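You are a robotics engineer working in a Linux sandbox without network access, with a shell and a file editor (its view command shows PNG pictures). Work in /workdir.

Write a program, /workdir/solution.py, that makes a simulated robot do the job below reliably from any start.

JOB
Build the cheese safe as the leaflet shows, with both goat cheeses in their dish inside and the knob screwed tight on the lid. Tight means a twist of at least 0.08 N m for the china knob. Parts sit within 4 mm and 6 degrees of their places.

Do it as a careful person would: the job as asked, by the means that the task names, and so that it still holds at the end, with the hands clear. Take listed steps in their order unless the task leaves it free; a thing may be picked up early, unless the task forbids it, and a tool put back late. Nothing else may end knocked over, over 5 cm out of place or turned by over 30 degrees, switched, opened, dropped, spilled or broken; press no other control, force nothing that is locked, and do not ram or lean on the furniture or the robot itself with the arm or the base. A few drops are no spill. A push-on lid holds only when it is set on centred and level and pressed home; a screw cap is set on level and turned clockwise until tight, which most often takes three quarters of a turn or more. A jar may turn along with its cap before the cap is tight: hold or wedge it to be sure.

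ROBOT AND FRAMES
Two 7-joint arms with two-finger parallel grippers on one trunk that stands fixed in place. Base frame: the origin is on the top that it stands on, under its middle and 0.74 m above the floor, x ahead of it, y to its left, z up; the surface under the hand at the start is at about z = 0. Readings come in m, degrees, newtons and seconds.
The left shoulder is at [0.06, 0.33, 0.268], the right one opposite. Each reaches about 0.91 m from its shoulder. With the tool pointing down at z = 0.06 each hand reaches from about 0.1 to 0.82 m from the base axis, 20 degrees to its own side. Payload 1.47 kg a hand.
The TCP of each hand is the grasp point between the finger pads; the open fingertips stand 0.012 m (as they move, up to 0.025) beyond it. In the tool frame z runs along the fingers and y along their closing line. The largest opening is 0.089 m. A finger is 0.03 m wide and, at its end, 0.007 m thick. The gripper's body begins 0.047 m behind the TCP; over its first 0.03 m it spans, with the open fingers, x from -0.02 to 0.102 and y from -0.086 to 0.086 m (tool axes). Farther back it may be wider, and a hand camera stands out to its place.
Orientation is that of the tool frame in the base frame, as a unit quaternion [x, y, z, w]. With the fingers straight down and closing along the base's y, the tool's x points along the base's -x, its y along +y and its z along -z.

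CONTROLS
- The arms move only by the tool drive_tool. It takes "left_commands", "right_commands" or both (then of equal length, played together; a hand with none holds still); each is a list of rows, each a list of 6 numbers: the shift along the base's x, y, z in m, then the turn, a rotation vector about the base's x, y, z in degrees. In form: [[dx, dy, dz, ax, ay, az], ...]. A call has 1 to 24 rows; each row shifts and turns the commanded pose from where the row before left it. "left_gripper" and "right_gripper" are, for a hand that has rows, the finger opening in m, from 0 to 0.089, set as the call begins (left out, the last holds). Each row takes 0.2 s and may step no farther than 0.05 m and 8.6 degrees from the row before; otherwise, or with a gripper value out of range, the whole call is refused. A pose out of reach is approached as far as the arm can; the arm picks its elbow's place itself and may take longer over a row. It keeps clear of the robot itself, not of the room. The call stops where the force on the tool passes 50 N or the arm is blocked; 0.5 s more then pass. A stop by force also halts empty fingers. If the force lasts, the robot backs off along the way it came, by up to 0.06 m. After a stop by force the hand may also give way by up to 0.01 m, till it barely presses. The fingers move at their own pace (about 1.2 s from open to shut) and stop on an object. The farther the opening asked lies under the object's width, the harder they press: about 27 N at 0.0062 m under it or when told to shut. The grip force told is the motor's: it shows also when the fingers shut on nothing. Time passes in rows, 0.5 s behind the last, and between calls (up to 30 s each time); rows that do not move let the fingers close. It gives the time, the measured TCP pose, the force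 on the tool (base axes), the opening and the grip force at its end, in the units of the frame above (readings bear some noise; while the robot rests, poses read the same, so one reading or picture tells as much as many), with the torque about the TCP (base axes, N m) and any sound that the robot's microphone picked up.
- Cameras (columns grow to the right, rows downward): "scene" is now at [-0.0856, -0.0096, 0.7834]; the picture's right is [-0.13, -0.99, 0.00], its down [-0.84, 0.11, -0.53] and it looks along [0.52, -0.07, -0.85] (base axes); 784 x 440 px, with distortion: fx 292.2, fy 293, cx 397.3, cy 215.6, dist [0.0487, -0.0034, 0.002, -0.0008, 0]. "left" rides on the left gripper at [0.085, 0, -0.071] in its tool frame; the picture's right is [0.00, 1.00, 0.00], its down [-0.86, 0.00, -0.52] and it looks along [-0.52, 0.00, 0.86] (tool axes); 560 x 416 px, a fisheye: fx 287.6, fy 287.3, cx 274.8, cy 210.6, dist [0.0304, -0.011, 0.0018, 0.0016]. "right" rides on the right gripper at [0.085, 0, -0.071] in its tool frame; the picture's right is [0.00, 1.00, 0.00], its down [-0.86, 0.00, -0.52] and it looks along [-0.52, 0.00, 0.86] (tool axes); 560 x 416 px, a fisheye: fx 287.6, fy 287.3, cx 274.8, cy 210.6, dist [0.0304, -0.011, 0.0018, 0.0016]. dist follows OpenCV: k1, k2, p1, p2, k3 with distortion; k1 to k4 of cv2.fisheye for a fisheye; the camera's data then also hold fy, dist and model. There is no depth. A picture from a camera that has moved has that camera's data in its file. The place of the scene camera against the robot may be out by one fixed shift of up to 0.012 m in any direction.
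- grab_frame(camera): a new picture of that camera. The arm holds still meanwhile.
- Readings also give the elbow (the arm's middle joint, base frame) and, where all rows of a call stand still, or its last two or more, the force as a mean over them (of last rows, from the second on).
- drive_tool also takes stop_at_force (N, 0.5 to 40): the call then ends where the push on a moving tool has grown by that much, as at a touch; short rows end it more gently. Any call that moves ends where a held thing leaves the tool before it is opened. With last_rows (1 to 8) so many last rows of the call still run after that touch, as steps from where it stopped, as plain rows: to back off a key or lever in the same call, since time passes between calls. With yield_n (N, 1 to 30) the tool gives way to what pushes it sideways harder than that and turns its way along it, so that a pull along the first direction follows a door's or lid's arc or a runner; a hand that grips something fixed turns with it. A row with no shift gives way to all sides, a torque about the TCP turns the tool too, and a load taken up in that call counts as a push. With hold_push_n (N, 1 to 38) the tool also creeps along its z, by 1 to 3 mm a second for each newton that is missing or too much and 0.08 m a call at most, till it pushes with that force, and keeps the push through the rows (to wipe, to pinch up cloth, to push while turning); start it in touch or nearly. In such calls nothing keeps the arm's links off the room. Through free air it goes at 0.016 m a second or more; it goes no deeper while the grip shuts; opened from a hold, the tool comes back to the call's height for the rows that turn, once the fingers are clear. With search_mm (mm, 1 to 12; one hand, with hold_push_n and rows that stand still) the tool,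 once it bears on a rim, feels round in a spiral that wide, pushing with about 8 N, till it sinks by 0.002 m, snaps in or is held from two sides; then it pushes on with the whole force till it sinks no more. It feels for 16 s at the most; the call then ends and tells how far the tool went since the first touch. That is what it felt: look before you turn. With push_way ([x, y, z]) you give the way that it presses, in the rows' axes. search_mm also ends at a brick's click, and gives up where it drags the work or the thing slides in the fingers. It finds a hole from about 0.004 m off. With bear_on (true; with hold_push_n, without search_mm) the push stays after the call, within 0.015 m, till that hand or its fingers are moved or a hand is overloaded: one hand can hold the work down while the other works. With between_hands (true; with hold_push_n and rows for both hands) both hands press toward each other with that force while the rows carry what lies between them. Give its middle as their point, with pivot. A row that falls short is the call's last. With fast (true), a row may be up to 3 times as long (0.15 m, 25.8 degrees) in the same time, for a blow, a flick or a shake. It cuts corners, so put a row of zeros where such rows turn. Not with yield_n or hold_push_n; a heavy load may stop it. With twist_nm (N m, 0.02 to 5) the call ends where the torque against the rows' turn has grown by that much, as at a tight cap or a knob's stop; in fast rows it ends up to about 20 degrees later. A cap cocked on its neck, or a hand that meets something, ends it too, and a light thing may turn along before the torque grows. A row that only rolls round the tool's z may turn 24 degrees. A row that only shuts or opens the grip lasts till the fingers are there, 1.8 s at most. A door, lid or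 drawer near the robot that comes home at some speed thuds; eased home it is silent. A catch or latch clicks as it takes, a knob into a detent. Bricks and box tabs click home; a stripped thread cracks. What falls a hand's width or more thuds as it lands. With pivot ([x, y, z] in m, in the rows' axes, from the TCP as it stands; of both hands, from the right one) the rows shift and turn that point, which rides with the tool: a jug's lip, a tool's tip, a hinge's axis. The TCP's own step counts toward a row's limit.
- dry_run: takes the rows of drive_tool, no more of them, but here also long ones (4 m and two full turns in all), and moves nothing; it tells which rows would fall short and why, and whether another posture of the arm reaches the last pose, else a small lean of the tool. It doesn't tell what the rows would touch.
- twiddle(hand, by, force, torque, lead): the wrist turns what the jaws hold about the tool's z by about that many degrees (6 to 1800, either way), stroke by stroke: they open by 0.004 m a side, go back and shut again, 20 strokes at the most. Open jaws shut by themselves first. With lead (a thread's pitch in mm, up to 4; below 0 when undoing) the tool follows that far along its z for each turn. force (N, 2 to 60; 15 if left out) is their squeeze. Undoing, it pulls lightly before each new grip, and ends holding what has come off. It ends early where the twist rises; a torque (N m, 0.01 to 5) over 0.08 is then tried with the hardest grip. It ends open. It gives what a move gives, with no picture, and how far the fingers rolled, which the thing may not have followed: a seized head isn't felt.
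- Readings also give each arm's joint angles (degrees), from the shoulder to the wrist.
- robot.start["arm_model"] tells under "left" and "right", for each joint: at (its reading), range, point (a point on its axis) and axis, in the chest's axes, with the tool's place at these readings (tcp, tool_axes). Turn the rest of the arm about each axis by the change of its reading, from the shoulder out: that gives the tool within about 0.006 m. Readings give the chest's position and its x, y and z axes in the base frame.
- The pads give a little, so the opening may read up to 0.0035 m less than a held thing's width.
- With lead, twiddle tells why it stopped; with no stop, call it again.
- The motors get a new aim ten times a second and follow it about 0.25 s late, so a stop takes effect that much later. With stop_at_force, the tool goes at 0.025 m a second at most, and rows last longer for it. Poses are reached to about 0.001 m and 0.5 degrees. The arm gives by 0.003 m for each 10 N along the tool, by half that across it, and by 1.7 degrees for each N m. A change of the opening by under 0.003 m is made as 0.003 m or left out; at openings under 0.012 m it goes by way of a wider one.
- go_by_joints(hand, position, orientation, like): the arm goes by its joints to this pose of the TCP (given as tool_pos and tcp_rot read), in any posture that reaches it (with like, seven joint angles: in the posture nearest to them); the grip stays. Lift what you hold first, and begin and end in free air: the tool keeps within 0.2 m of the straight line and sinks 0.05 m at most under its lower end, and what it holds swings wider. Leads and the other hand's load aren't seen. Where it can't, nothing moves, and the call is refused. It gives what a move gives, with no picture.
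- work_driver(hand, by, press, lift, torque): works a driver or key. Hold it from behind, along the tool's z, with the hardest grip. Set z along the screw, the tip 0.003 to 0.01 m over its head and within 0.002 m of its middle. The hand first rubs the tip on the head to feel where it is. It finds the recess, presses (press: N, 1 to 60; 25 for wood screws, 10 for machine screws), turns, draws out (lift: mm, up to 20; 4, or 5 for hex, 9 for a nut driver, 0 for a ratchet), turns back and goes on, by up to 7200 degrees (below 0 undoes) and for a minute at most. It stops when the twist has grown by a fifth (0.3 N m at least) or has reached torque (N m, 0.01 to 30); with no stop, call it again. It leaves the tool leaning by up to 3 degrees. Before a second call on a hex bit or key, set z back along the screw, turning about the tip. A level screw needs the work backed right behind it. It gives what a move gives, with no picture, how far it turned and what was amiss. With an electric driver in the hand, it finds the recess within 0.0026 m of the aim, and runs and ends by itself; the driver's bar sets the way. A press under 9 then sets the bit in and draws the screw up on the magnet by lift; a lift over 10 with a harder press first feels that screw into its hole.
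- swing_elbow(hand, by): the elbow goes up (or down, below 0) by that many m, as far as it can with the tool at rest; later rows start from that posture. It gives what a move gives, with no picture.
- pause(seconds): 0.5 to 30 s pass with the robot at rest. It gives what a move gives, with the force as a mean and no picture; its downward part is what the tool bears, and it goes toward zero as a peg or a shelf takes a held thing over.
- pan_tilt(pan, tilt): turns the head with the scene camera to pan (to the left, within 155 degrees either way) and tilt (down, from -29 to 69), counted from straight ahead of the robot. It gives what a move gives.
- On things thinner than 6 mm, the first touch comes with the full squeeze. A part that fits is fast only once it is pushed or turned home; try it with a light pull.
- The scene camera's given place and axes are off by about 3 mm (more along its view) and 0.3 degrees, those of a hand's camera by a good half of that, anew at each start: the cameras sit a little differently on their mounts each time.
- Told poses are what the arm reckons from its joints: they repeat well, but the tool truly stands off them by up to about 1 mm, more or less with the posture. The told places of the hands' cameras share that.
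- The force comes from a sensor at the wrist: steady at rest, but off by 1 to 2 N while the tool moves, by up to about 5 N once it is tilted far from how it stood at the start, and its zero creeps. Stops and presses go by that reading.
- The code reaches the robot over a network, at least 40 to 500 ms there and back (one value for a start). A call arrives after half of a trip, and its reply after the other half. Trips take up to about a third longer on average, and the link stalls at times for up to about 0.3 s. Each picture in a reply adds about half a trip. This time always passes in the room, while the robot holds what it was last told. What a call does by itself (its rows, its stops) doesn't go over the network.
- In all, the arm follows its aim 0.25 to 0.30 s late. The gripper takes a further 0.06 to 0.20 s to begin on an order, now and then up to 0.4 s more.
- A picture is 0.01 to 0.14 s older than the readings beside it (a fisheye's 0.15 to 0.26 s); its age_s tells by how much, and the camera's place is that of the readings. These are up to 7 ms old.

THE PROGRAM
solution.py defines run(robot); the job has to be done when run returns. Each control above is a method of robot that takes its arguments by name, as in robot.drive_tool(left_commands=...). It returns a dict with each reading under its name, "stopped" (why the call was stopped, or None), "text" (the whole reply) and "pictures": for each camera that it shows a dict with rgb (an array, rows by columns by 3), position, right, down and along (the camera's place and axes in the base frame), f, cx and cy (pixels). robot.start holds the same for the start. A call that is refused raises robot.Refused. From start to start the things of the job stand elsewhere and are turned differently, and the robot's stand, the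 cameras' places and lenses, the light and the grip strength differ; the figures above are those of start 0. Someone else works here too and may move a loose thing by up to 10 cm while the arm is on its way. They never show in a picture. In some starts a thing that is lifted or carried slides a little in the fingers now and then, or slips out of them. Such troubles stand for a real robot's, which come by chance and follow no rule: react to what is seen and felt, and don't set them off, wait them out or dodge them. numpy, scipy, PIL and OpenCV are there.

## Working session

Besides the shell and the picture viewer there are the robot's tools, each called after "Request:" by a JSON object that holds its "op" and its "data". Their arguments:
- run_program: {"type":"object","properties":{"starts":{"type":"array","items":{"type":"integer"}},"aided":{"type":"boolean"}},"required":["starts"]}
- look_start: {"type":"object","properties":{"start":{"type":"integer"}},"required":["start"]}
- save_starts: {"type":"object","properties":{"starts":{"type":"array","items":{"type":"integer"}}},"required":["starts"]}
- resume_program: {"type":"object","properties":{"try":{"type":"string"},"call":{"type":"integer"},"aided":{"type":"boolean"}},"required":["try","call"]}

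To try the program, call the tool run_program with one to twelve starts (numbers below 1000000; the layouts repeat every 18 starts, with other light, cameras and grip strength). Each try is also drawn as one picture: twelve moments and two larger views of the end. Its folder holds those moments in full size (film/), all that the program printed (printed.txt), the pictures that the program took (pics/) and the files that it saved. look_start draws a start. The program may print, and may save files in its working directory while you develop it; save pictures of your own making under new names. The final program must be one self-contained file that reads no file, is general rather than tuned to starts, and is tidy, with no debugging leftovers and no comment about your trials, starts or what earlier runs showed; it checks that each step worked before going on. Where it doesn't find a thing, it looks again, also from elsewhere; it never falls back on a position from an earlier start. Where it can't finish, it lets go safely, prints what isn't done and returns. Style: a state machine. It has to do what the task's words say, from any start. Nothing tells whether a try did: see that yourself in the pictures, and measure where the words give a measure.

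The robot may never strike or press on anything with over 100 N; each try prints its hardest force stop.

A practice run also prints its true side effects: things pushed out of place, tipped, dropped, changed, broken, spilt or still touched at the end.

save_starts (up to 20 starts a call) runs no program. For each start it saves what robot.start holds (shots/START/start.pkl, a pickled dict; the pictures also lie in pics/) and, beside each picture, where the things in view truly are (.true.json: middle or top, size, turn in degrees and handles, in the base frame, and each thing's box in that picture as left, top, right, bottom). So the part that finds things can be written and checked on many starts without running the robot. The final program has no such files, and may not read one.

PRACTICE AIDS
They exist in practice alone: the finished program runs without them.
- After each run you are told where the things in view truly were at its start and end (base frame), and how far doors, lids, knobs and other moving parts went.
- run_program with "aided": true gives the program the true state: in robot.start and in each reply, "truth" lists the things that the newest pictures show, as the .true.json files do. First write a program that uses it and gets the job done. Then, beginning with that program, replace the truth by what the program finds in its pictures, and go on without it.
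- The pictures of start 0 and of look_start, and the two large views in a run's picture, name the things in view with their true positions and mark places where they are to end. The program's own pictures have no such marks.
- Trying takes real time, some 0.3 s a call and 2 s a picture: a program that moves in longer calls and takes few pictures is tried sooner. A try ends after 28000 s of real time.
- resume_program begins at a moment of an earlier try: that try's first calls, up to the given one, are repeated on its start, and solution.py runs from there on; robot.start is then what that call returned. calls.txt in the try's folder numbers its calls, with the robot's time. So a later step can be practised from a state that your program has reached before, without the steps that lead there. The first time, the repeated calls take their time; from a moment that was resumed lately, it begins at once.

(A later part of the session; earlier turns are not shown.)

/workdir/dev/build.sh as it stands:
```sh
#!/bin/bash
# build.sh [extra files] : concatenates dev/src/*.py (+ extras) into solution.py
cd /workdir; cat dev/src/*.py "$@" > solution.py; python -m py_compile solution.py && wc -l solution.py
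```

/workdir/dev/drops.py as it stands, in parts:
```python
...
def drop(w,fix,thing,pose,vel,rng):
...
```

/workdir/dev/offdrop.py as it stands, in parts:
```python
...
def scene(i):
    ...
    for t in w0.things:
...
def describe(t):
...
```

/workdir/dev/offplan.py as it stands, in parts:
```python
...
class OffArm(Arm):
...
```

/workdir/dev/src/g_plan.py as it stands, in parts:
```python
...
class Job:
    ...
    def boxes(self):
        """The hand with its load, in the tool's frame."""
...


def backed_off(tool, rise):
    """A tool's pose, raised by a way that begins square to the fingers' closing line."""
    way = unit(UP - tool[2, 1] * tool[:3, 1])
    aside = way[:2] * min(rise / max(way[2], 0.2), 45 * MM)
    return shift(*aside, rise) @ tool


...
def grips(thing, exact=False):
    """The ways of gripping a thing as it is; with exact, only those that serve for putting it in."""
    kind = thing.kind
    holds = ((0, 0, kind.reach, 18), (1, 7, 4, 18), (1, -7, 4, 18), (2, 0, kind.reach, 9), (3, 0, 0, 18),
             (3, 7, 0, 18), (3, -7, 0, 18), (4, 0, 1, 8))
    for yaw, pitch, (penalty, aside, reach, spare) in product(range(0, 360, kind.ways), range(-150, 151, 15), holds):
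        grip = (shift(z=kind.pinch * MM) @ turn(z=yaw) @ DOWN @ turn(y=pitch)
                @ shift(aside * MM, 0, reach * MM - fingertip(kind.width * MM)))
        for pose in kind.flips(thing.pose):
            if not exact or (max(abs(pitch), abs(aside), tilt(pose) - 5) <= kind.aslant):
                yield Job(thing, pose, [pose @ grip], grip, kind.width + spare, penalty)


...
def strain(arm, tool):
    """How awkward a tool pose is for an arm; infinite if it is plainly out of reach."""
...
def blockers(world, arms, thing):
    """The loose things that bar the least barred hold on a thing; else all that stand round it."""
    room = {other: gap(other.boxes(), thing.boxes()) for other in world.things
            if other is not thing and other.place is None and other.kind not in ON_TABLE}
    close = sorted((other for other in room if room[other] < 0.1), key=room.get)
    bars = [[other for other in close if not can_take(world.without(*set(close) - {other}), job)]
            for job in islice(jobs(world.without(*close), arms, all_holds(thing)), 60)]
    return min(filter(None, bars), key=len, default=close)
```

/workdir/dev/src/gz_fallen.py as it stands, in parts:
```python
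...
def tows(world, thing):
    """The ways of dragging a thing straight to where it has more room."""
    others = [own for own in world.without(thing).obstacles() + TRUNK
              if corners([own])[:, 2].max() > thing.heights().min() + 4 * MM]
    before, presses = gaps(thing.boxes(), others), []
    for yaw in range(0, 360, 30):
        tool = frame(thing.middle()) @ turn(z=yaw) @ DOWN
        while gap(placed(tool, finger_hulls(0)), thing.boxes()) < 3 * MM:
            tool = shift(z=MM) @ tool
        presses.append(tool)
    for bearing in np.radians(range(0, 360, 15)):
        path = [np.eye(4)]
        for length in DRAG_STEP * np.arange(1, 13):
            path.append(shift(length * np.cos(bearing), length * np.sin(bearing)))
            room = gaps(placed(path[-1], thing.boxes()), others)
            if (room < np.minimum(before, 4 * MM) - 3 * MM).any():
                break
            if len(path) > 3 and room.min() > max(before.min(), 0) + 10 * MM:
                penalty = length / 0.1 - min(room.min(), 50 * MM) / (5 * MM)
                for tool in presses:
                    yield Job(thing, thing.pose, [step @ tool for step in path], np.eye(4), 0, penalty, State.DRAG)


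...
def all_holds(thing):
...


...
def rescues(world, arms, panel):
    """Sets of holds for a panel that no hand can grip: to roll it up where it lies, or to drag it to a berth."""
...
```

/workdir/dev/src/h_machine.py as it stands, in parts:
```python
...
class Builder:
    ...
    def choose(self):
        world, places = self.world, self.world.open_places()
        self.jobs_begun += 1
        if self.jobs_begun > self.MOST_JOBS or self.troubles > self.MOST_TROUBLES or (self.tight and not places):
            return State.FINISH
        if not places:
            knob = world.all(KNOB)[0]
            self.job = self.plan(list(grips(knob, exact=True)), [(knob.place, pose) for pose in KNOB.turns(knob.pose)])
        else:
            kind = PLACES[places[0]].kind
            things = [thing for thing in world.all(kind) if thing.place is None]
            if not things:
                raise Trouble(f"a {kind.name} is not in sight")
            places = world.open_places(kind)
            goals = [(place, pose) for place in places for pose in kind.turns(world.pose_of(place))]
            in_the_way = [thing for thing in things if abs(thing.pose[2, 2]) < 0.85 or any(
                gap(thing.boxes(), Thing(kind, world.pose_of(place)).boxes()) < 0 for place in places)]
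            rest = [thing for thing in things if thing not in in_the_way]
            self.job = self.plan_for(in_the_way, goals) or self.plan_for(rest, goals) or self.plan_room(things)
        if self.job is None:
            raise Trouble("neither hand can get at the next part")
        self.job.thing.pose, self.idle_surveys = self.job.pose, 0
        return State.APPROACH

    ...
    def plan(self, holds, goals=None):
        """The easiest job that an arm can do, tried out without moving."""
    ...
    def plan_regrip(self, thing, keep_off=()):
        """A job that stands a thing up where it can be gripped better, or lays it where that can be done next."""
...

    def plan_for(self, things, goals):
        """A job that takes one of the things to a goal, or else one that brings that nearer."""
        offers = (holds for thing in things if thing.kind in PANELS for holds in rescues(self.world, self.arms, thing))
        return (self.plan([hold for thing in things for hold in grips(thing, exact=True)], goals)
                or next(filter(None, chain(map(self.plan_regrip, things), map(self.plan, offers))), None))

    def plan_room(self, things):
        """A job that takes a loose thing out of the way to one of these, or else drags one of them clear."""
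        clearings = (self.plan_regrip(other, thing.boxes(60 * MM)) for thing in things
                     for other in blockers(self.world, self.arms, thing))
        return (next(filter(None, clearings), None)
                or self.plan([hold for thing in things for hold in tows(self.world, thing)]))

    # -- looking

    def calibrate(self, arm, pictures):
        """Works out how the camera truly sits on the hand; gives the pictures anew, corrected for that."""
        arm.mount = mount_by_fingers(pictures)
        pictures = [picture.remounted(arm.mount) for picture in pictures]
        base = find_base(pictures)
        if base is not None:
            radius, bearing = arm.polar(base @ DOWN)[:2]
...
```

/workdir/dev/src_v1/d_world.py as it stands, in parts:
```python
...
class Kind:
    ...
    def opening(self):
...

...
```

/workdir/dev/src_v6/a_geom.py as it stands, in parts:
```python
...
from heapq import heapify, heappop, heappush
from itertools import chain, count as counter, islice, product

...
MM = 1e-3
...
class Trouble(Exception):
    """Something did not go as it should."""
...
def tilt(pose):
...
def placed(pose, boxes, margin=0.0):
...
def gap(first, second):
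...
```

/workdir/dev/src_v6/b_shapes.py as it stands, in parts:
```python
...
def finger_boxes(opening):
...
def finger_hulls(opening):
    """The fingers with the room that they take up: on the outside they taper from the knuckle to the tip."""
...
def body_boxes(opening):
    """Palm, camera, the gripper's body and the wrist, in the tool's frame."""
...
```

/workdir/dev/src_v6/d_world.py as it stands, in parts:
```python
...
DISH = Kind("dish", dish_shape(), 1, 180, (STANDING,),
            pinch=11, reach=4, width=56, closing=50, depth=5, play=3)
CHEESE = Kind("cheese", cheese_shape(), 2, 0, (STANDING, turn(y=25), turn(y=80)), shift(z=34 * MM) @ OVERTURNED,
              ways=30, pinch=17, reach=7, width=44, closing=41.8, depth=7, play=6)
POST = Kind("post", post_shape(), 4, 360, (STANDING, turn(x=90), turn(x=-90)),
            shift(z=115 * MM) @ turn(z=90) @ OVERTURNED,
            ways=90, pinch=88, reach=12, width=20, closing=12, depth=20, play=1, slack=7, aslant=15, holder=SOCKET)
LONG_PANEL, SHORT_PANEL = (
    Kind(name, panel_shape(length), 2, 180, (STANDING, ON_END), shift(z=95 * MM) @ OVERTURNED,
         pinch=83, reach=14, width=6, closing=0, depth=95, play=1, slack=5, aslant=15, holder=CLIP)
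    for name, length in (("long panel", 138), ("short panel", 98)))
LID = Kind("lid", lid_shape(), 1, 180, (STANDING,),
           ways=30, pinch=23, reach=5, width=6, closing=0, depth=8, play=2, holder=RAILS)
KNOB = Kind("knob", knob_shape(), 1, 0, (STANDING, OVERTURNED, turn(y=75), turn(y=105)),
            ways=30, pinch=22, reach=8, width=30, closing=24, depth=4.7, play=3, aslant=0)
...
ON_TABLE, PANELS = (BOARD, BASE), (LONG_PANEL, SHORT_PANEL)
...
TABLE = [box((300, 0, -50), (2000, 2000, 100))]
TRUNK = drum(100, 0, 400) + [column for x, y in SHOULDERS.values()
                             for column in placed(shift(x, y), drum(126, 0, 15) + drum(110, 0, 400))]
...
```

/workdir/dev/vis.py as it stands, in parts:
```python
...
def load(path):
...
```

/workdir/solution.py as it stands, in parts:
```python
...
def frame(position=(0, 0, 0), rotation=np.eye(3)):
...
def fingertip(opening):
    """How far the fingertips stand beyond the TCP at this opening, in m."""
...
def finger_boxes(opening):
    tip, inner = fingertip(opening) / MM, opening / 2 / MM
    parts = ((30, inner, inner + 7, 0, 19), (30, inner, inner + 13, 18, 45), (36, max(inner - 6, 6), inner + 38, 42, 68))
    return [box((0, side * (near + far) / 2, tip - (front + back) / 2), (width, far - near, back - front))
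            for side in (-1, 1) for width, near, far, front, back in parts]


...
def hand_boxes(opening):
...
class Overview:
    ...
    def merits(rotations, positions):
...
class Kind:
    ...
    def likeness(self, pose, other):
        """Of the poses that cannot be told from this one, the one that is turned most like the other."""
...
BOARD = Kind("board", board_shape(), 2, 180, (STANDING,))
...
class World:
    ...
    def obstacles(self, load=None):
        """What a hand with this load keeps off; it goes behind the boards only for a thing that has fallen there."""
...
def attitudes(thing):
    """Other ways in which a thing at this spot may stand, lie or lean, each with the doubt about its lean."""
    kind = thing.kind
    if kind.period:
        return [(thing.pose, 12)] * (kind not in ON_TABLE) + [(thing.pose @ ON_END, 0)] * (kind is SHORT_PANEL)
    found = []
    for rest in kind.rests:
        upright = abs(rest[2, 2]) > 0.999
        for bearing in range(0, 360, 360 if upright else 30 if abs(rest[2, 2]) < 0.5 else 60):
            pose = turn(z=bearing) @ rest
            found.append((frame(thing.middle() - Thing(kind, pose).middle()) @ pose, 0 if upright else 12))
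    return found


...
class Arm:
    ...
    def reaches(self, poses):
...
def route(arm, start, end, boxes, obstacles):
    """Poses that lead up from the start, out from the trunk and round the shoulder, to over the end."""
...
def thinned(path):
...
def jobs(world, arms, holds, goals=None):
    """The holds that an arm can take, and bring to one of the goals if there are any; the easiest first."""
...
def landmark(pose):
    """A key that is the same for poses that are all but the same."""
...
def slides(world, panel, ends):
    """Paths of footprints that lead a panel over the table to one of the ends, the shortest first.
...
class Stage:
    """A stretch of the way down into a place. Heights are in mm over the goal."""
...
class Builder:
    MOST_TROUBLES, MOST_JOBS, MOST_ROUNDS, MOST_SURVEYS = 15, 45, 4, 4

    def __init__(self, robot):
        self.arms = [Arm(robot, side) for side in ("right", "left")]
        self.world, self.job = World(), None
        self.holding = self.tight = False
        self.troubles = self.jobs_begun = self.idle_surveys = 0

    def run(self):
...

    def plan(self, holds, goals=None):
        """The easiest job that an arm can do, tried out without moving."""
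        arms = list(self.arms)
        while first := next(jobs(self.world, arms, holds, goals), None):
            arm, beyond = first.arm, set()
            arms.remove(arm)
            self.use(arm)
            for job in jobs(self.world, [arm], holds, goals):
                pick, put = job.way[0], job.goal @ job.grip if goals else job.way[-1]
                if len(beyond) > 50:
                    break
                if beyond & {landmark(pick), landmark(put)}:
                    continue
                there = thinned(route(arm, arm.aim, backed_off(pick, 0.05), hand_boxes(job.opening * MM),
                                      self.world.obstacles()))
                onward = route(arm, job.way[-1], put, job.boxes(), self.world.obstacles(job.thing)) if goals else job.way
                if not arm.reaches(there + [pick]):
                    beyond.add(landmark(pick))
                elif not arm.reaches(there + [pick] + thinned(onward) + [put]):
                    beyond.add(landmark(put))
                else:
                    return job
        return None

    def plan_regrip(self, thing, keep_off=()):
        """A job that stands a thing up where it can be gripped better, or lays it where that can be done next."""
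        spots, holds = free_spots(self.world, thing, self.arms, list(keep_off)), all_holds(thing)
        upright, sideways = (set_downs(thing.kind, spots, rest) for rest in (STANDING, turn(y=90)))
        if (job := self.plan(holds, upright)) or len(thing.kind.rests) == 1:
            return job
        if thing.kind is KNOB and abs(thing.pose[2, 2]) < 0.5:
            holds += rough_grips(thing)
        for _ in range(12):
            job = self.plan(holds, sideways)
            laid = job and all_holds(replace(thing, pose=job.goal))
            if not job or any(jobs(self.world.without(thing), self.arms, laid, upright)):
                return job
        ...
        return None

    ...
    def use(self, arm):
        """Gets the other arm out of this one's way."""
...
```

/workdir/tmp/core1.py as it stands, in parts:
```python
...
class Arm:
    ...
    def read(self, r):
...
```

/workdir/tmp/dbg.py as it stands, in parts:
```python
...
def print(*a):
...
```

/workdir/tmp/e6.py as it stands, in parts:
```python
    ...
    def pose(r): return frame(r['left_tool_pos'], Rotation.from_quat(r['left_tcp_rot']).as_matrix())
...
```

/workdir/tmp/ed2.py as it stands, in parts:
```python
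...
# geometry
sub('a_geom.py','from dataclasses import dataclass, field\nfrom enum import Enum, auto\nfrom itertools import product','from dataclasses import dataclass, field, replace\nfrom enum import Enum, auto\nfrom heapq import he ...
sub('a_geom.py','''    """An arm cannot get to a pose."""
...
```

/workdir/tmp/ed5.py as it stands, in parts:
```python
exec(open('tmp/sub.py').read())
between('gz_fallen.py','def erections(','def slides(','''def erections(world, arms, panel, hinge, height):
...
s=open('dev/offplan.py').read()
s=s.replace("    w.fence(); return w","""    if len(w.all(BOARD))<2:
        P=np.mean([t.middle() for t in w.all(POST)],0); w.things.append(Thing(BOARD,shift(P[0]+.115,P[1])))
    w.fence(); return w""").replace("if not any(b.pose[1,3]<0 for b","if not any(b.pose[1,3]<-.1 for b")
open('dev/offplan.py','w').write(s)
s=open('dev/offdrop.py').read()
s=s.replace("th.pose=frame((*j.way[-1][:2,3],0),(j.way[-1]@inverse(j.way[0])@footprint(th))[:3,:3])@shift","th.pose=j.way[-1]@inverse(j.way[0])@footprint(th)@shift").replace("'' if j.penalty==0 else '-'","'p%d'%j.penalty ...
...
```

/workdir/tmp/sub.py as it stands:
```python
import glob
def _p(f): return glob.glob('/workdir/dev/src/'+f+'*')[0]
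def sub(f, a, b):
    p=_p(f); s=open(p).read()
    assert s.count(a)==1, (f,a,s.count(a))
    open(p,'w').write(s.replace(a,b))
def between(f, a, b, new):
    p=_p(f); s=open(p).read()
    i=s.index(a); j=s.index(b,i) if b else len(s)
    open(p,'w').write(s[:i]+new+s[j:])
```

View /workdir/tmp/v.png

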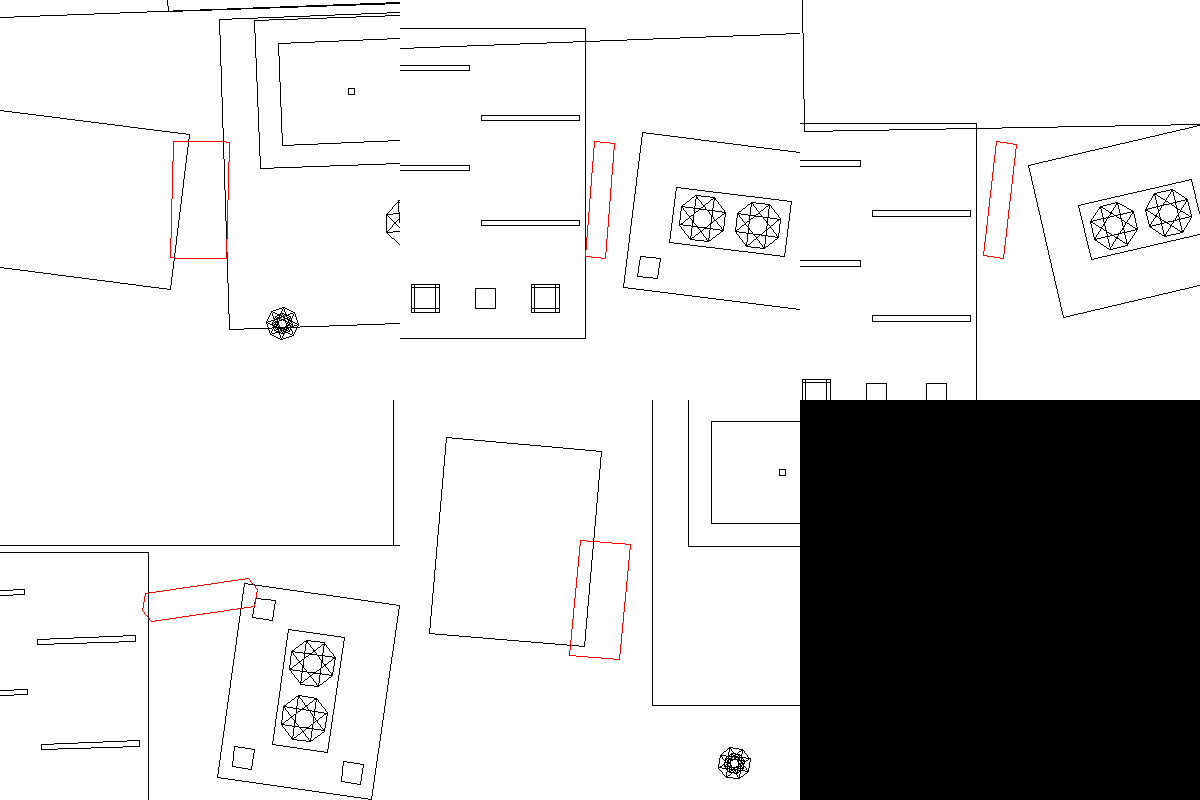

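```bash
cd /workdir && python - <<'E'
exec(open('tmp/sub.py').read())
sub('g_','''(3, 7, 0, 18), (3, -7, 0, 18), (4, 0, 1, 8))''','''(3, 7, 0, 18), (3, -7, 0, 18), (4, 0, 1, 8)) + ((6, 0, -3, 8),) * (kind is POST)''')
sub('gz','''    for bearing in np.radians(range(0, 360, 15)):
''','''    level = thing.pose[:2, np.abs(thing.pose[2, :3]).argmin()]
    for bearing in np.arctan2(level[1], level[0]) + np.radians(range(0, 360, 15)):
''')
sub('gz','''np.minimum(before, 4 * MM) - 3 * MM).any()''','''np.minimum(before, 4 * MM) - 5 * MM).any()''')
sub('gz','np.arange(1, 13)','np.arange(1, 14)')
sub('g_','''    """The loose things that bar the least barred hold on a thing; else all that stand round it."""''','''    """The loose things that bar the least barred hold on a thing; for a panel without any hold, all round it."""''')
sub('g_','default=close)','default=close * (thing.kind in PANELS))')
E
dev/build.sh; export OMP_NUM_THREADS=1; (timeout 500 python dev/offdrop.py 0 knob,cheese,dish,lid,post 0 170 8 176 > tmp/o0.txt 2>&1 & timeout 500 python dev/offdrop.py 1 knob,cheese,dish,lid,post 14 141 176 > tmp/o1.txt 2>&1; wait); cat tmp/o0.txt tmp/o1.txt; cat tmp/drop.py
```

```text
2012 solution.py
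0 L0 dish s30 z0-48 [ 351 -243] FAIL 0s
8 L0 post s90 z0-19 [373   5] FAIL 10s
170 L10 dish s48 z1-73 [ 378 -235] dragtow12 p-4.2 diR0/0 1s
176 L10 post s90 z0-19 [468  46] FAIL 11s
ok 1 of 4
14 L1 post s65 z0-73 [450  63] FAIL 5s
141 L9 dish s37 z9-56 [ 275 -300] dragtow4 p-2.4 dragtow4 p-4.1 diL0/0 18s
176 L11 dish s46 z0-51 [340 -78] dragtow14 p-5.6 diR0/0 1s
ok 2 of 3

# ---- practice harness: lets parts go on the way, to try the recovery
def _harness(b, robot):
    rng = np.random.default_rng(int(abs(sum(robot.start['left_joint angles'])) * 10)); _CAP[0] = _HCAP
    plan = _HPLAN(rng); skipped = set(); w = b.world; b.MOST_TROUBLES = 40; b.MOST_JOBS = 70
    log('PLAN', [(k.name, v) for k, v in plan.items()])
    carry, survey, count = b.carry, b.survey, {}
    def dropping():
        j, a = b.job, b.job.arm; k = j.thing.kind
        if j.place is not None:
            count[k] = count.get(k, -1) + 1
            if count[k] in plan.get(k, ()):
                path = route(a, a.aim, b.tool_at(j.depth + 25), j.boxes(), w.obstacles(j.thing)); rows = []
                for s, e in zip([a.aim, *path], path):
                    d, t = apart(s, e); c = int(np.ceil(max(d / .025, t / 8.4) - 1e-3)); rows += [difference(s, e) / max(c, 1)] * c
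                n = int(len(rows) * rng.random() ** 1.3)
                if n: a.drive(rows[:n])
                print('DROP', k.name, n, 'of', len(rows), (a.pose[:3, 3] * 1000).round())
                with suppress(Slipped): a.drive((rows[n:n + 3] + [a.STILL] * 3), k.width + 20)
                raise Trouble('practice drop')
        return carry()
    def surveying():
        if b.idle_surveys >= 2 and w.open_places() and PLACES[w.open_places()[0]].kind in (*PANELS, CHEESE):
            k = PLACES[w.open_places()[0]].kind; skipped.update(w.open_places(k)); print('SKIP', k.name); b.idle_surveys = 0; return State.CHOOSE
        if b.idle_surveys >= 2: return State.FINISH
        return survey()
    f = World.open_places
    World.open_places = lambda self, *kinds: [p for p in f(self, *kinds) if p not in skipped]
    b.carry, b.survey = dropping, surveying
_HOOKS.append(_harness)
_HCAP = 3700
def _HPLAN(rng):
    plan = {POST: (int(rng.integers(4)),), LONG_PANEL: (1,), SHORT_PANEL: (1,)}
    for k in ((CHEESE, LID), (KNOB,), (LID,), (DISH, KNOB), (CHEESE, KNOB))[rng.integers(5)]: plan[k] = (int(k is CHEESE),)
    return plan
```

```bash
cd /workdir && cat > tmp/l5.py <<'E'
import sys; cases=sys.argv[1:]
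import pickle, collections
sys.argv=['x','0','x']
exec(open('dev/offdrop.py').read().split("if __name__=='__main__':\n  ok")[0])
def why(w,j):
    names=[(o.kind.name,o.boxes()) for o in w.things if o is not j.thing]+[('leaflet',w.leaflet),('far',w.far_side),('table',TABLE),('trunk',TRUNK)]
    out=set()
    for tool in j.way+[backed_off(j.way[0],r) for r in (.03,.07)]:
        f=placed(tool,finger_hulls(j.opening*MM)+finger_boxes(j.thing.kind.width*MM)); b=placed(tool,body_boxes(j.opening*MM))
        for n,bx in names:
            if gap(f,bx)<=.0014: out.add('f:%s%d'%(n[:5],gap(f,bx)*1000))
            if gap(b,bx)<=.006: out.add('b:%s%d'%(n[:5],gap(b,bx)*1000))
    return sorted(out)
for c in cases:
    part,idx=c.split(':'); D=pickle.load(open('tmp/drops%s.pkl'%part,'rb')); n,w,t=scene(int(idx)); arms=[OffArm('right'),OffArm('left')]
    print(c,describe(t))
    H=[h for h in all_holds(t) if min(strain(a,h.way[0]) for a in arms)<np.inf]
    R=sorted(((why(w,h),h) for h in H),key=lambda e:len(e[0]))
    for r,h in R[:6]: print('  hold pen',h.penalty,'lean %d'%(180-tilt(h.way[0])),r)
    T=sorted(tows(w,t),key=lambda j:len(j.way)); print('  tows',len(T))
    for j in T[:12:3]: print('  tow',len(j.way),why(w,j)[:8])
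E
python tmp/l5.py 0:0 0:8 0:176 1:14
```

```text
0:0 dish s30 z0-48 [ 351 -243]
  hold pen 1 lean 35 ['f:board-7']
  hold pen 3 lean 35 ['f:board-5']
  hold pen 3 lean 35 ['f:board-7']
  hold pen 3 lean 35 ['f:board-3']
  hold pen 4 lean 35 ['f:board-6']
  hold pen 0 lean 30 ['f:board-5']
  tows 0
0:8 post s90 z0-19 [373   5]
  hold pen 6 lean 0 ['b:short-6']
  hold pen 6 lean 0 ['b:short1']
  hold pen 4 lean 0 ['b:short1', 'f:board-1']
  hold pen 6 lean 14 ['b:short-2', 'b:short-6', 'f:board0']
  hold pen 3 lean 0 ['b:short-6', 'f:base0', 'f:board0']
  hold pen 4 lean 0 ['b:short-6', 'b:short4', 'f:board-1']
  tows 24
  tow 4 ['b:post1', 'b:post5', 'b:short-4', 'b:short0', 'b:short3']
  tow 4 ['b:post1', 'b:post2', 'b:short-1', 'b:short2']
  tow 4 ['b:short-1', 'b:short-4', 'b:short0', 'b:short3']
  tow 4 ['b:post1', 'b:post2', 'b:short-4', 'b:short2']
0:176 post s90 z0-19 [468  46]
  hold pen 6 lean 0 ['f:base-3']
  hold pen 3 lean 14 ['b:short-9', 'f:board-4']
  hold pen 3 lean 14 ['b:far-15', 'f:base-9']
  hold pen 1 lean 0 ['f:base-11', 'f:board0']
  hold pen 3 lean 0 ['f:base-8', 'f:board0']
  hold pen 4 lean 0 ['b:short4', 'f:base-5']
  tows 24
  tow 13 ['b:short-1', 'b:short-2', 'b:short-6', 'b:short-8', 'b:short-9', 'b:short0', 'f:short-10', 'f:short-16']
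  tow 13 []
  tow 13 ['b:short-1', 'b:short-2', 'b:short-6', 'b:short-8', 'b:short-9', 'b:short0', 'f:short-10', 'f:short-16']
  tow 13 ['b:short-3', 'b:short-4', 'b:short-5', 'b:short-9']
1:14 post s65 z0-73 [450  63]
  hold pen 6 lean 34 ['f:far-14']
  hold pen 3 lean 31 ['f:far-16']
  hold pen 3 lean 31 ['f:far-15']
  hold pen 4 lean 31 ['f:far-12']
  hold pen 6 lean 31 ['f:far-10']
  hold pen 3 lean 31 ['f:far-16']
  tows 0
```

```bash
cd /workdir && cat >> tmp/l5.py <<'E'
    print('  blockers',[o.kind.name for o in blockers(w,arms,t)], [(a.side,[round(max(strain(a,x) for x in j.way),1) for j in T if not why(w,j)]) for a in arms])
E
python tmp/l5.py 0:8 0:176 | grep -E "blockers|post s"; grep -n "holds = " -A2 dev/src/g_plan.py; cat dev/off.py
```

```text
0:8 post s90 z0-19 [373   5]
  blockers ['short panel'] [('right', []), ('left', [])]
0:176 post s90 z0-19 [468  46]
  blockers ['short panel'] [('right', [np.float64(2.2), np.float64(2.2)]), ('left', [np.float64(1.2), np.float64(1.2)])]
73:    holds = ((0, 0, kind.reach, 18), (1, 7, 4, 18), (1, -7, 4, 18), (2, 0, kind.reach, 9), (3, 0, 0, 18),
74-             (3, 7, 0, 18), (3, -7, 0, 18), (4, 0, 1, 8)) + ((6, 0, -3, 8),) * (kind is POST)
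75-    for yaw, pitch, (penalty, aside, reach, spare) in product(range(0, 360, kind.ways), range(-150, 151, 15), holds):
# offline helpers: exec'd after the src modules
import glob, json, time, os, sys, pickle
for f in sorted(glob.glob('/workdir/dev/src/*.py')): exec(compile(open(f).read(), f, 'exec'))
np.set_printoptions(suppress=True, linewidth=200, precision=2)
MOUNT0 = frame((0.085, 0, -0.0702), Rotation.from_matrix(np.array([[0, 1, 0], [-.856, 0, -.517], [-.517, 0, .856]]).T).as_matrix())
def loadpic(path, opening=0.0888, mount=None):
    d = json.load(open(path[:-4] + '.json')); d['rgb'] = cv2.imread(path)[:, :, ::-1]
    pose = frame(d['position'], Rotation.from_matrix(np.array([d['right'], d['down'], d['along']]).T).as_matrix())
    return Picture(d, pose @ inverse(MOUNT0), MOUNT0 if mount is None else mount, opening)
def surveys():
    for d in sorted(glob.glob('/workdir/runs/010_*') + glob.glob('/workdir/runs/015_*')):
        n = int(d.split('start')[1]); files = [f for f in sorted(glob.glob(d + '/pics/*.png')) if 'scene' not in f and '/000_' not in f]
        yield n, files
def truth(n):
    out = {}
    for f in glob.glob('/workdir/shots/%d/pics/*.true.json' % (n % 18)):
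        for t in json.load(open(f))['things']:
            if 'centre' in t: out[(t['name'], tuple(t['centre']))] = t
    return list(out.values())
def overlay(pic, items, k=2, blinds=(), mask=True):
    im = np.clip(pic.rgb[:, :, ::-1], 0, 255).astype(np.uint8)
    if mask: im = np.where(pic.clear[..., None] > 0, im, im // 2 + np.uint8([60, 0, 60]))
    im = cv2.resize(im, None, fx=k, fy=k, interpolation=cv2.INTER_CUBIC)
    for shape, pose in items:
        p, t = pic.edges(shape, pose, blinds)
        for q in pic.project(apply(pose, p)): cv2.circle(im, tuple(np.round(((q + .5) * k - .5) * 16).astype(int)), 12, (0, 255, 0), -1, cv2.LINE_AA, 4)
    return im
NAMES={'goat cheese':CHEESE,'china knob':KNOB,'cheese safe base':BASE,'cheese safe lid':LID,'blue stoneware dish':DISH,'grooved post':POST,'long gauze panel':LONG_PANEL,'short gauze panel':SHORT_PANEL}
def report(w,n):
    T=truth(n); out=[]
    for k in KINDS:
        s=k.name[:5]+':'
        if len(w.all(k))<k.count: s+=' MISSING'
        for th in w.all(k):
            ts=[t for t in T if NAMES.get(t['name']) is k]
            s+=' %d'%(getattr(th,'score',0)*100)
            if ts:
                t=min(ts,key=lambda t:np.linalg.norm(th.middle()-t['centre'])); e=np.linalg.norm(th.middle()-t['centre'])*1000
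                dy=(heading(th.pose)-t['yaw']+k.period/2)%k.period-k.period/2 if k.period else 0
                if e>2.5: s+='(e%d)'%e
                if abs(dy)>3: s+='(y%d)'%dy
                if t['tilt'] or tilt(th.pose)>1: s+='(t%d/%d)'%(tilt(th.pose),t['tilt'])
        out.append(s)
    return ' '.join(out)
class FakeArm:
    mount=MOUNT0
def replay(d):
    """first survey of a run: returns world with the base, and the 6 calibrated survey pictures"""
    files=[f for f in sorted(glob.glob(d+'/pics/*.png')) if 'scene' not in f and '/000_' not in f][2:]
    pics=[loadpic(f) for f in files[:12]]; w=World(); arms={}
    for side,ps in (('right',pics[:6]),('left',pics[6:])):
        take_stock(w,ps[:3],(BASE,)); arms[side]=FakeArm(); calibrate(arms[side],w,ps)
    return w,pics[:3]+pics[6:9],pics,arms
```

```bash
cd /workdir && python - <<'E'
exec(open('tmp/sub.py').read())
sub('h_','''            self.job = self.plan_for(in_the_way, goals) or self.plan_for(rest, goals) or self.plan_room(things)
''','''            self.job = first_of(planner(some, goals) for some in (in_the_way, rest)
                                for planner in (self.plan_for, self.plan_room))
''')
between('h_','    def plan_for(','    # -- looking','''    def plan_for(self, things, goals):
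        """A job that takes one of the things to a goal, or else one that brings that nearer."""
        offers = (holds for thing in things if thing.kind in PANELS for holds in rescues(self.world, self.arms, thing))
        return (self.plan([hold for thing in things for hold in grips(thing, exact=True)], goals)
                or first_of(map(self.plan_regrip, things)) or first_of(map(self.plan, offers)))

    def plan_room(self, things, goals):
        """A job that takes a loose thing out of the way to one of these, or else drags one of them clear."""
        clearings = (self.plan_for([other], goals) if other.kind is thing.kind
                     else self.plan_regrip(other, thing.boxes(60 * MM))
                     for thing in things for other in blockers(self.world, self.arms, thing))
        return first_of(clearings) or self.plan([hold for thing in things for hold in tows(self.world, thing)])

''')
sub('g_','''def backed_off(''','''def first_of(plans):
    return next(filter(None, plans), None)


def backed_off(''')
E
dev/build.sh; export OMP_NUM_THREADS=1; (timeout 500 python dev/offdrop.py 0 knob,cheese,dish,lid,post 8 176 > tmp/o0.txt 2>&1 & timeout 500 python tmp/real.py 038_start71 038_start82 038_start84 038_start69 > tmp/o1.txt 2>&1; wait); cat tmp/o0.txt tmp/o1.txt
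```

```text
2017 solution.py
8 L0 post s90 z0-19 [373   5] shL0/0*t0 poL0/0*t90 poL30/60*t0 poR0/0 7s
176 L10 post s90 z0-19 [468  46] shL0/0*t0 poL0/0*t90 poL30/60*t0 poL0/0 9s
ok 2 of 2
038_start71 shL0/0*t0[140  50] shR0/0*t0[ 170 -100] poL0/0*t90[380 410] poL30/60*t0[440 410] poL0/0 12s
038_start82 loL0/0*t0[140  50] shL0/0*t0[350 410] poL45/45*t0[140 200] poR15/15 13s
038_start84 shL0/0*t0[320 470] loL0/0*t0[140  50] poL45/45*t0[140 170] poL15/15 17s
038_start69 liR0/0*t0[140 -10] diR0/0 3s
```

```bash
cd /workdir && awk 'length>120{print FILENAME": "FNR": "$0}' dev/src/*.py
```

```text
dev/src/b_shapes.py: 139:     parts = ((30, inner, inner + 7, 0, 19), (30, inner, inner + 13, 18, 45), (36, max(inner - 6, 6), inner + 38, 42, 68))
dev/src/c_vision.py: 297:         turned = Rotation.from_rotvec(chance.normal(0, spread / 0.05, positions.shape)) * Rotation.from_quat(quaternions)
dev/src/c_vision.py: 300:         quaternions[better], positions[better], scores[better] = turned.as_quat()[better], shifted[better], trial[better]
dev/src/gz_fallen.py: 174:     paths = (path + [BOARD.likeness(spot, path[-1])] for path, (spot, hinge, height, lying) in slides(world, panel, ends)
dev/src/h_machine.py: 54:             Stage(depth - 1, depth - 10, depth - 8.8, 1.1, second, end), Stage(depth - 20, depth - 20, depth - 17, 4), seat]
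dev/src/h_machine.py: 328:                 onward = route(arm, job.way[-1], put, job.boxes(), self.world.obstacles(job.thing)) if goals else job.way
```

```bash
cd /workdir && python - <<'E'
exec(open('tmp/sub.py').read())
sub('b_','''    tip, inner = fingertip(opening) / MM, opening / 2 / MM
    parts = ((30, inner, inner + 7, 0, 19), (30, inner, inner + 13, 18, 45), (36, max(inner - 6, 6), inner + 38, 42, 68))
''','''    """Tip, shank and knuckle of both fingers, in the tool's frame."""
    tip, inner = fingertip(opening) / MM, opening / 2 / MM
    parts = ((30, inner, inner + 7, 0, 19), (30, inner, inner + 13, 18, 45),
             (36, max(inner - 6, 6), inner + 38, 42, 68))
''')
sub('c_','''        turned = Rotation.from_rotvec(chance.normal(0, spread / 0.05, positions.shape)) * Rotation.from_quat(quaternions)
        shifted = chance.normal(positions, spread)
        better = (trial := merits(turned, shifted)) > scores
        quaternions[better], positions[better], scores[better] = turned.as_quat()[better], shifted[better], trial[better]
''','''        twist = Rotation.from_rotvec(chance.normal(0, spread / 0.05, positions.shape))
        turned, shifted = twist * Rotation.from_quat(quaternions), chance.normal(positions, spread)
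        better = (trial := merits(turned, shifted)) > scores
        for known, new in ((quaternions, turned.as_quat()), (positions, shifted), (scores, trial)):
            known[better] = new[better]
''')
sub('gz','''    paths = (path + [BOARD.likeness(spot, path[-1])] for path, (spot, hinge, height, lying) in slides(world, panel, ends)
''','''    paths = (path + [BOARD.likeness(spot, path[-1])]
             for path, (spot, hinge, height, lying) in slides(world, panel, ends)
''')
sub('h_','''            Stage(depth - 1, depth - 10, depth - 8.8, 1.1, second, end), Stage(depth - 20, depth - 20, depth - 17, 4), seat]''','''            Stage(depth - 1, depth - 10, depth - 8.8, 1.1, second, end),
            Stage(depth - 20, depth - 20, depth - 17, 4), seat]''')
between('h_','    def plan(self','    def plan_regrip','''    def plan(self, holds, goals=None):
        """The easiest job that an arm can do, tried out without moving."""
        world, arms = self.world, list(self.arms)
        while easiest := first_of(jobs(world, arms, holds, goals)):
            arm, beyond = easiest.arm, set()
            arms.remove(arm)
            self.use(arm)
            for job in jobs(world, [arm], holds, goals):
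                pick, put = job.way[0], job.goal @ job.grip if goals else job.way[-1]
                if len(beyond) > self.MOST_DRY_RUNS:
                    break
                if beyond & {landmark(pick), landmark(put)}:
                    continue
                there = route(arm, arm.aim, backed_off(pick, 0.05), hand_boxes(job.opening * MM), world.obstacles())
                onward = route(arm, job.way[-1], put, job.boxes(), world.obstacles(job.thing)) if goals else job.way
                if not arm.reaches(thinned(there) + [pick]):
                    beyond.add(landmark(pick))
                elif not arm.reaches(thinned(there) + [pick] + thinned(onward) + [put]):
                    beyond.add(landmark(put))
                else:
                    return job
        return None

''')
sub('h_','MOST_TROUBLES, MOST_JOBS, MOST_ROUNDS, MOST_SURVEYS = 15, 45, 4, 4','MOST_TROUBLES, MOST_JOBS, MOST_ROUNDS, MOST_SURVEYS, MOST_DRY_RUNS = 20, 50, 4, 4, 50')
sub('g_','''    kind = thing.kind
    holds = ((0''','''    kind = thing.kind
    # Each hold: penalty, mm off the middle, mm that the fingertips go beyond the pinch, mm of spare opening.
    holds = ((0''')
E
dev/build.sh; awk 'length>120{print FILENAME": "FNR": "$0}' dev/src/*.py; python - <<'E'
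import ast,re
s=open('/workdir/solution.py').read(); t=ast.parse(s)
names=set()
for n in ast.walk(t):
    if isinstance(n,(ast.FunctionDef,ast.ClassDef)): names.add(n.name)
    elif isinstance(n,ast.Name) and isinstance(n.ctx,ast.Store): names.add(n.id)
    elif isinstance(n,ast.Attribute) and isinstance(n.ctx,ast.Store): names.add(n.attr)
    elif isinstance(n,ast.alias): names.add(n.asname or n.name)
    elif isinstance(n,ast.arg): names.add(n.arg)
print([n for n in names if len(re.findall(r'\b%s\b'%re.escape(n),s))<2])
E
```

```text
2022 solution.py
['chain', 'choose', 'erect', 'carry', 'grasp', 'align', 'finish', 'approach', 'release', 'recover', 'screw', 'insert']
```

```bash
cd /workdir && python - <<'E'
exec(open('tmp/sub.py').read())
sub('a_','from itertools import chain, count','from itertools import count')
s=open('tmp/drop.py').read()
s=s.replace("                raise Trouble('practice drop')","                tow[:] = [k] * (k in (DISH, CHEESE, POST))\n                raise Trouble('practice drop')")
s=s.replace("    carry, survey, count = b.carry, b.survey, {}\n","""    carry, survey, count, tow, plan_for = b.carry, b.survey, {}, [], b.plan_for
    def towing(things, goals):
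        odd = [t for t in things if t.kind in tow and tilt(t.pose) > 8]
        job = b.plan([h for t in odd for h in tows(b.world, t)]) if odd else None
        if job: tow.clear(); print('FORCED TOW', job.thing.kind.name, len(job.way))
        return job or plan_for(things, goals)
    b.plan_for = towing
""")
s=s[:s.index('_HCAP = ')]+'''_HCAP = 3400
def _HPLAN(rng):
    plan = {(LONG_PANEL, SHORT_PANEL)[rng.integers(2)]: (int(rng.integers(2)),), (LID, KNOB)[rng.integers(2)]: (0,)}
    k = (DISH, CHEESE, CHEESE, POST)[rng.integers(4)]; plan[k] = (int(rng.integers(k.count)),)
    return plan
'''
open('tmp/drop.py','w').write(s)
E
dev/build.sh tmp/dbg.py tmp/drop.py; rm -rf dev/src_v7; cp -r dev/src dev/src_v7
```

```text
2172 solution.py
```

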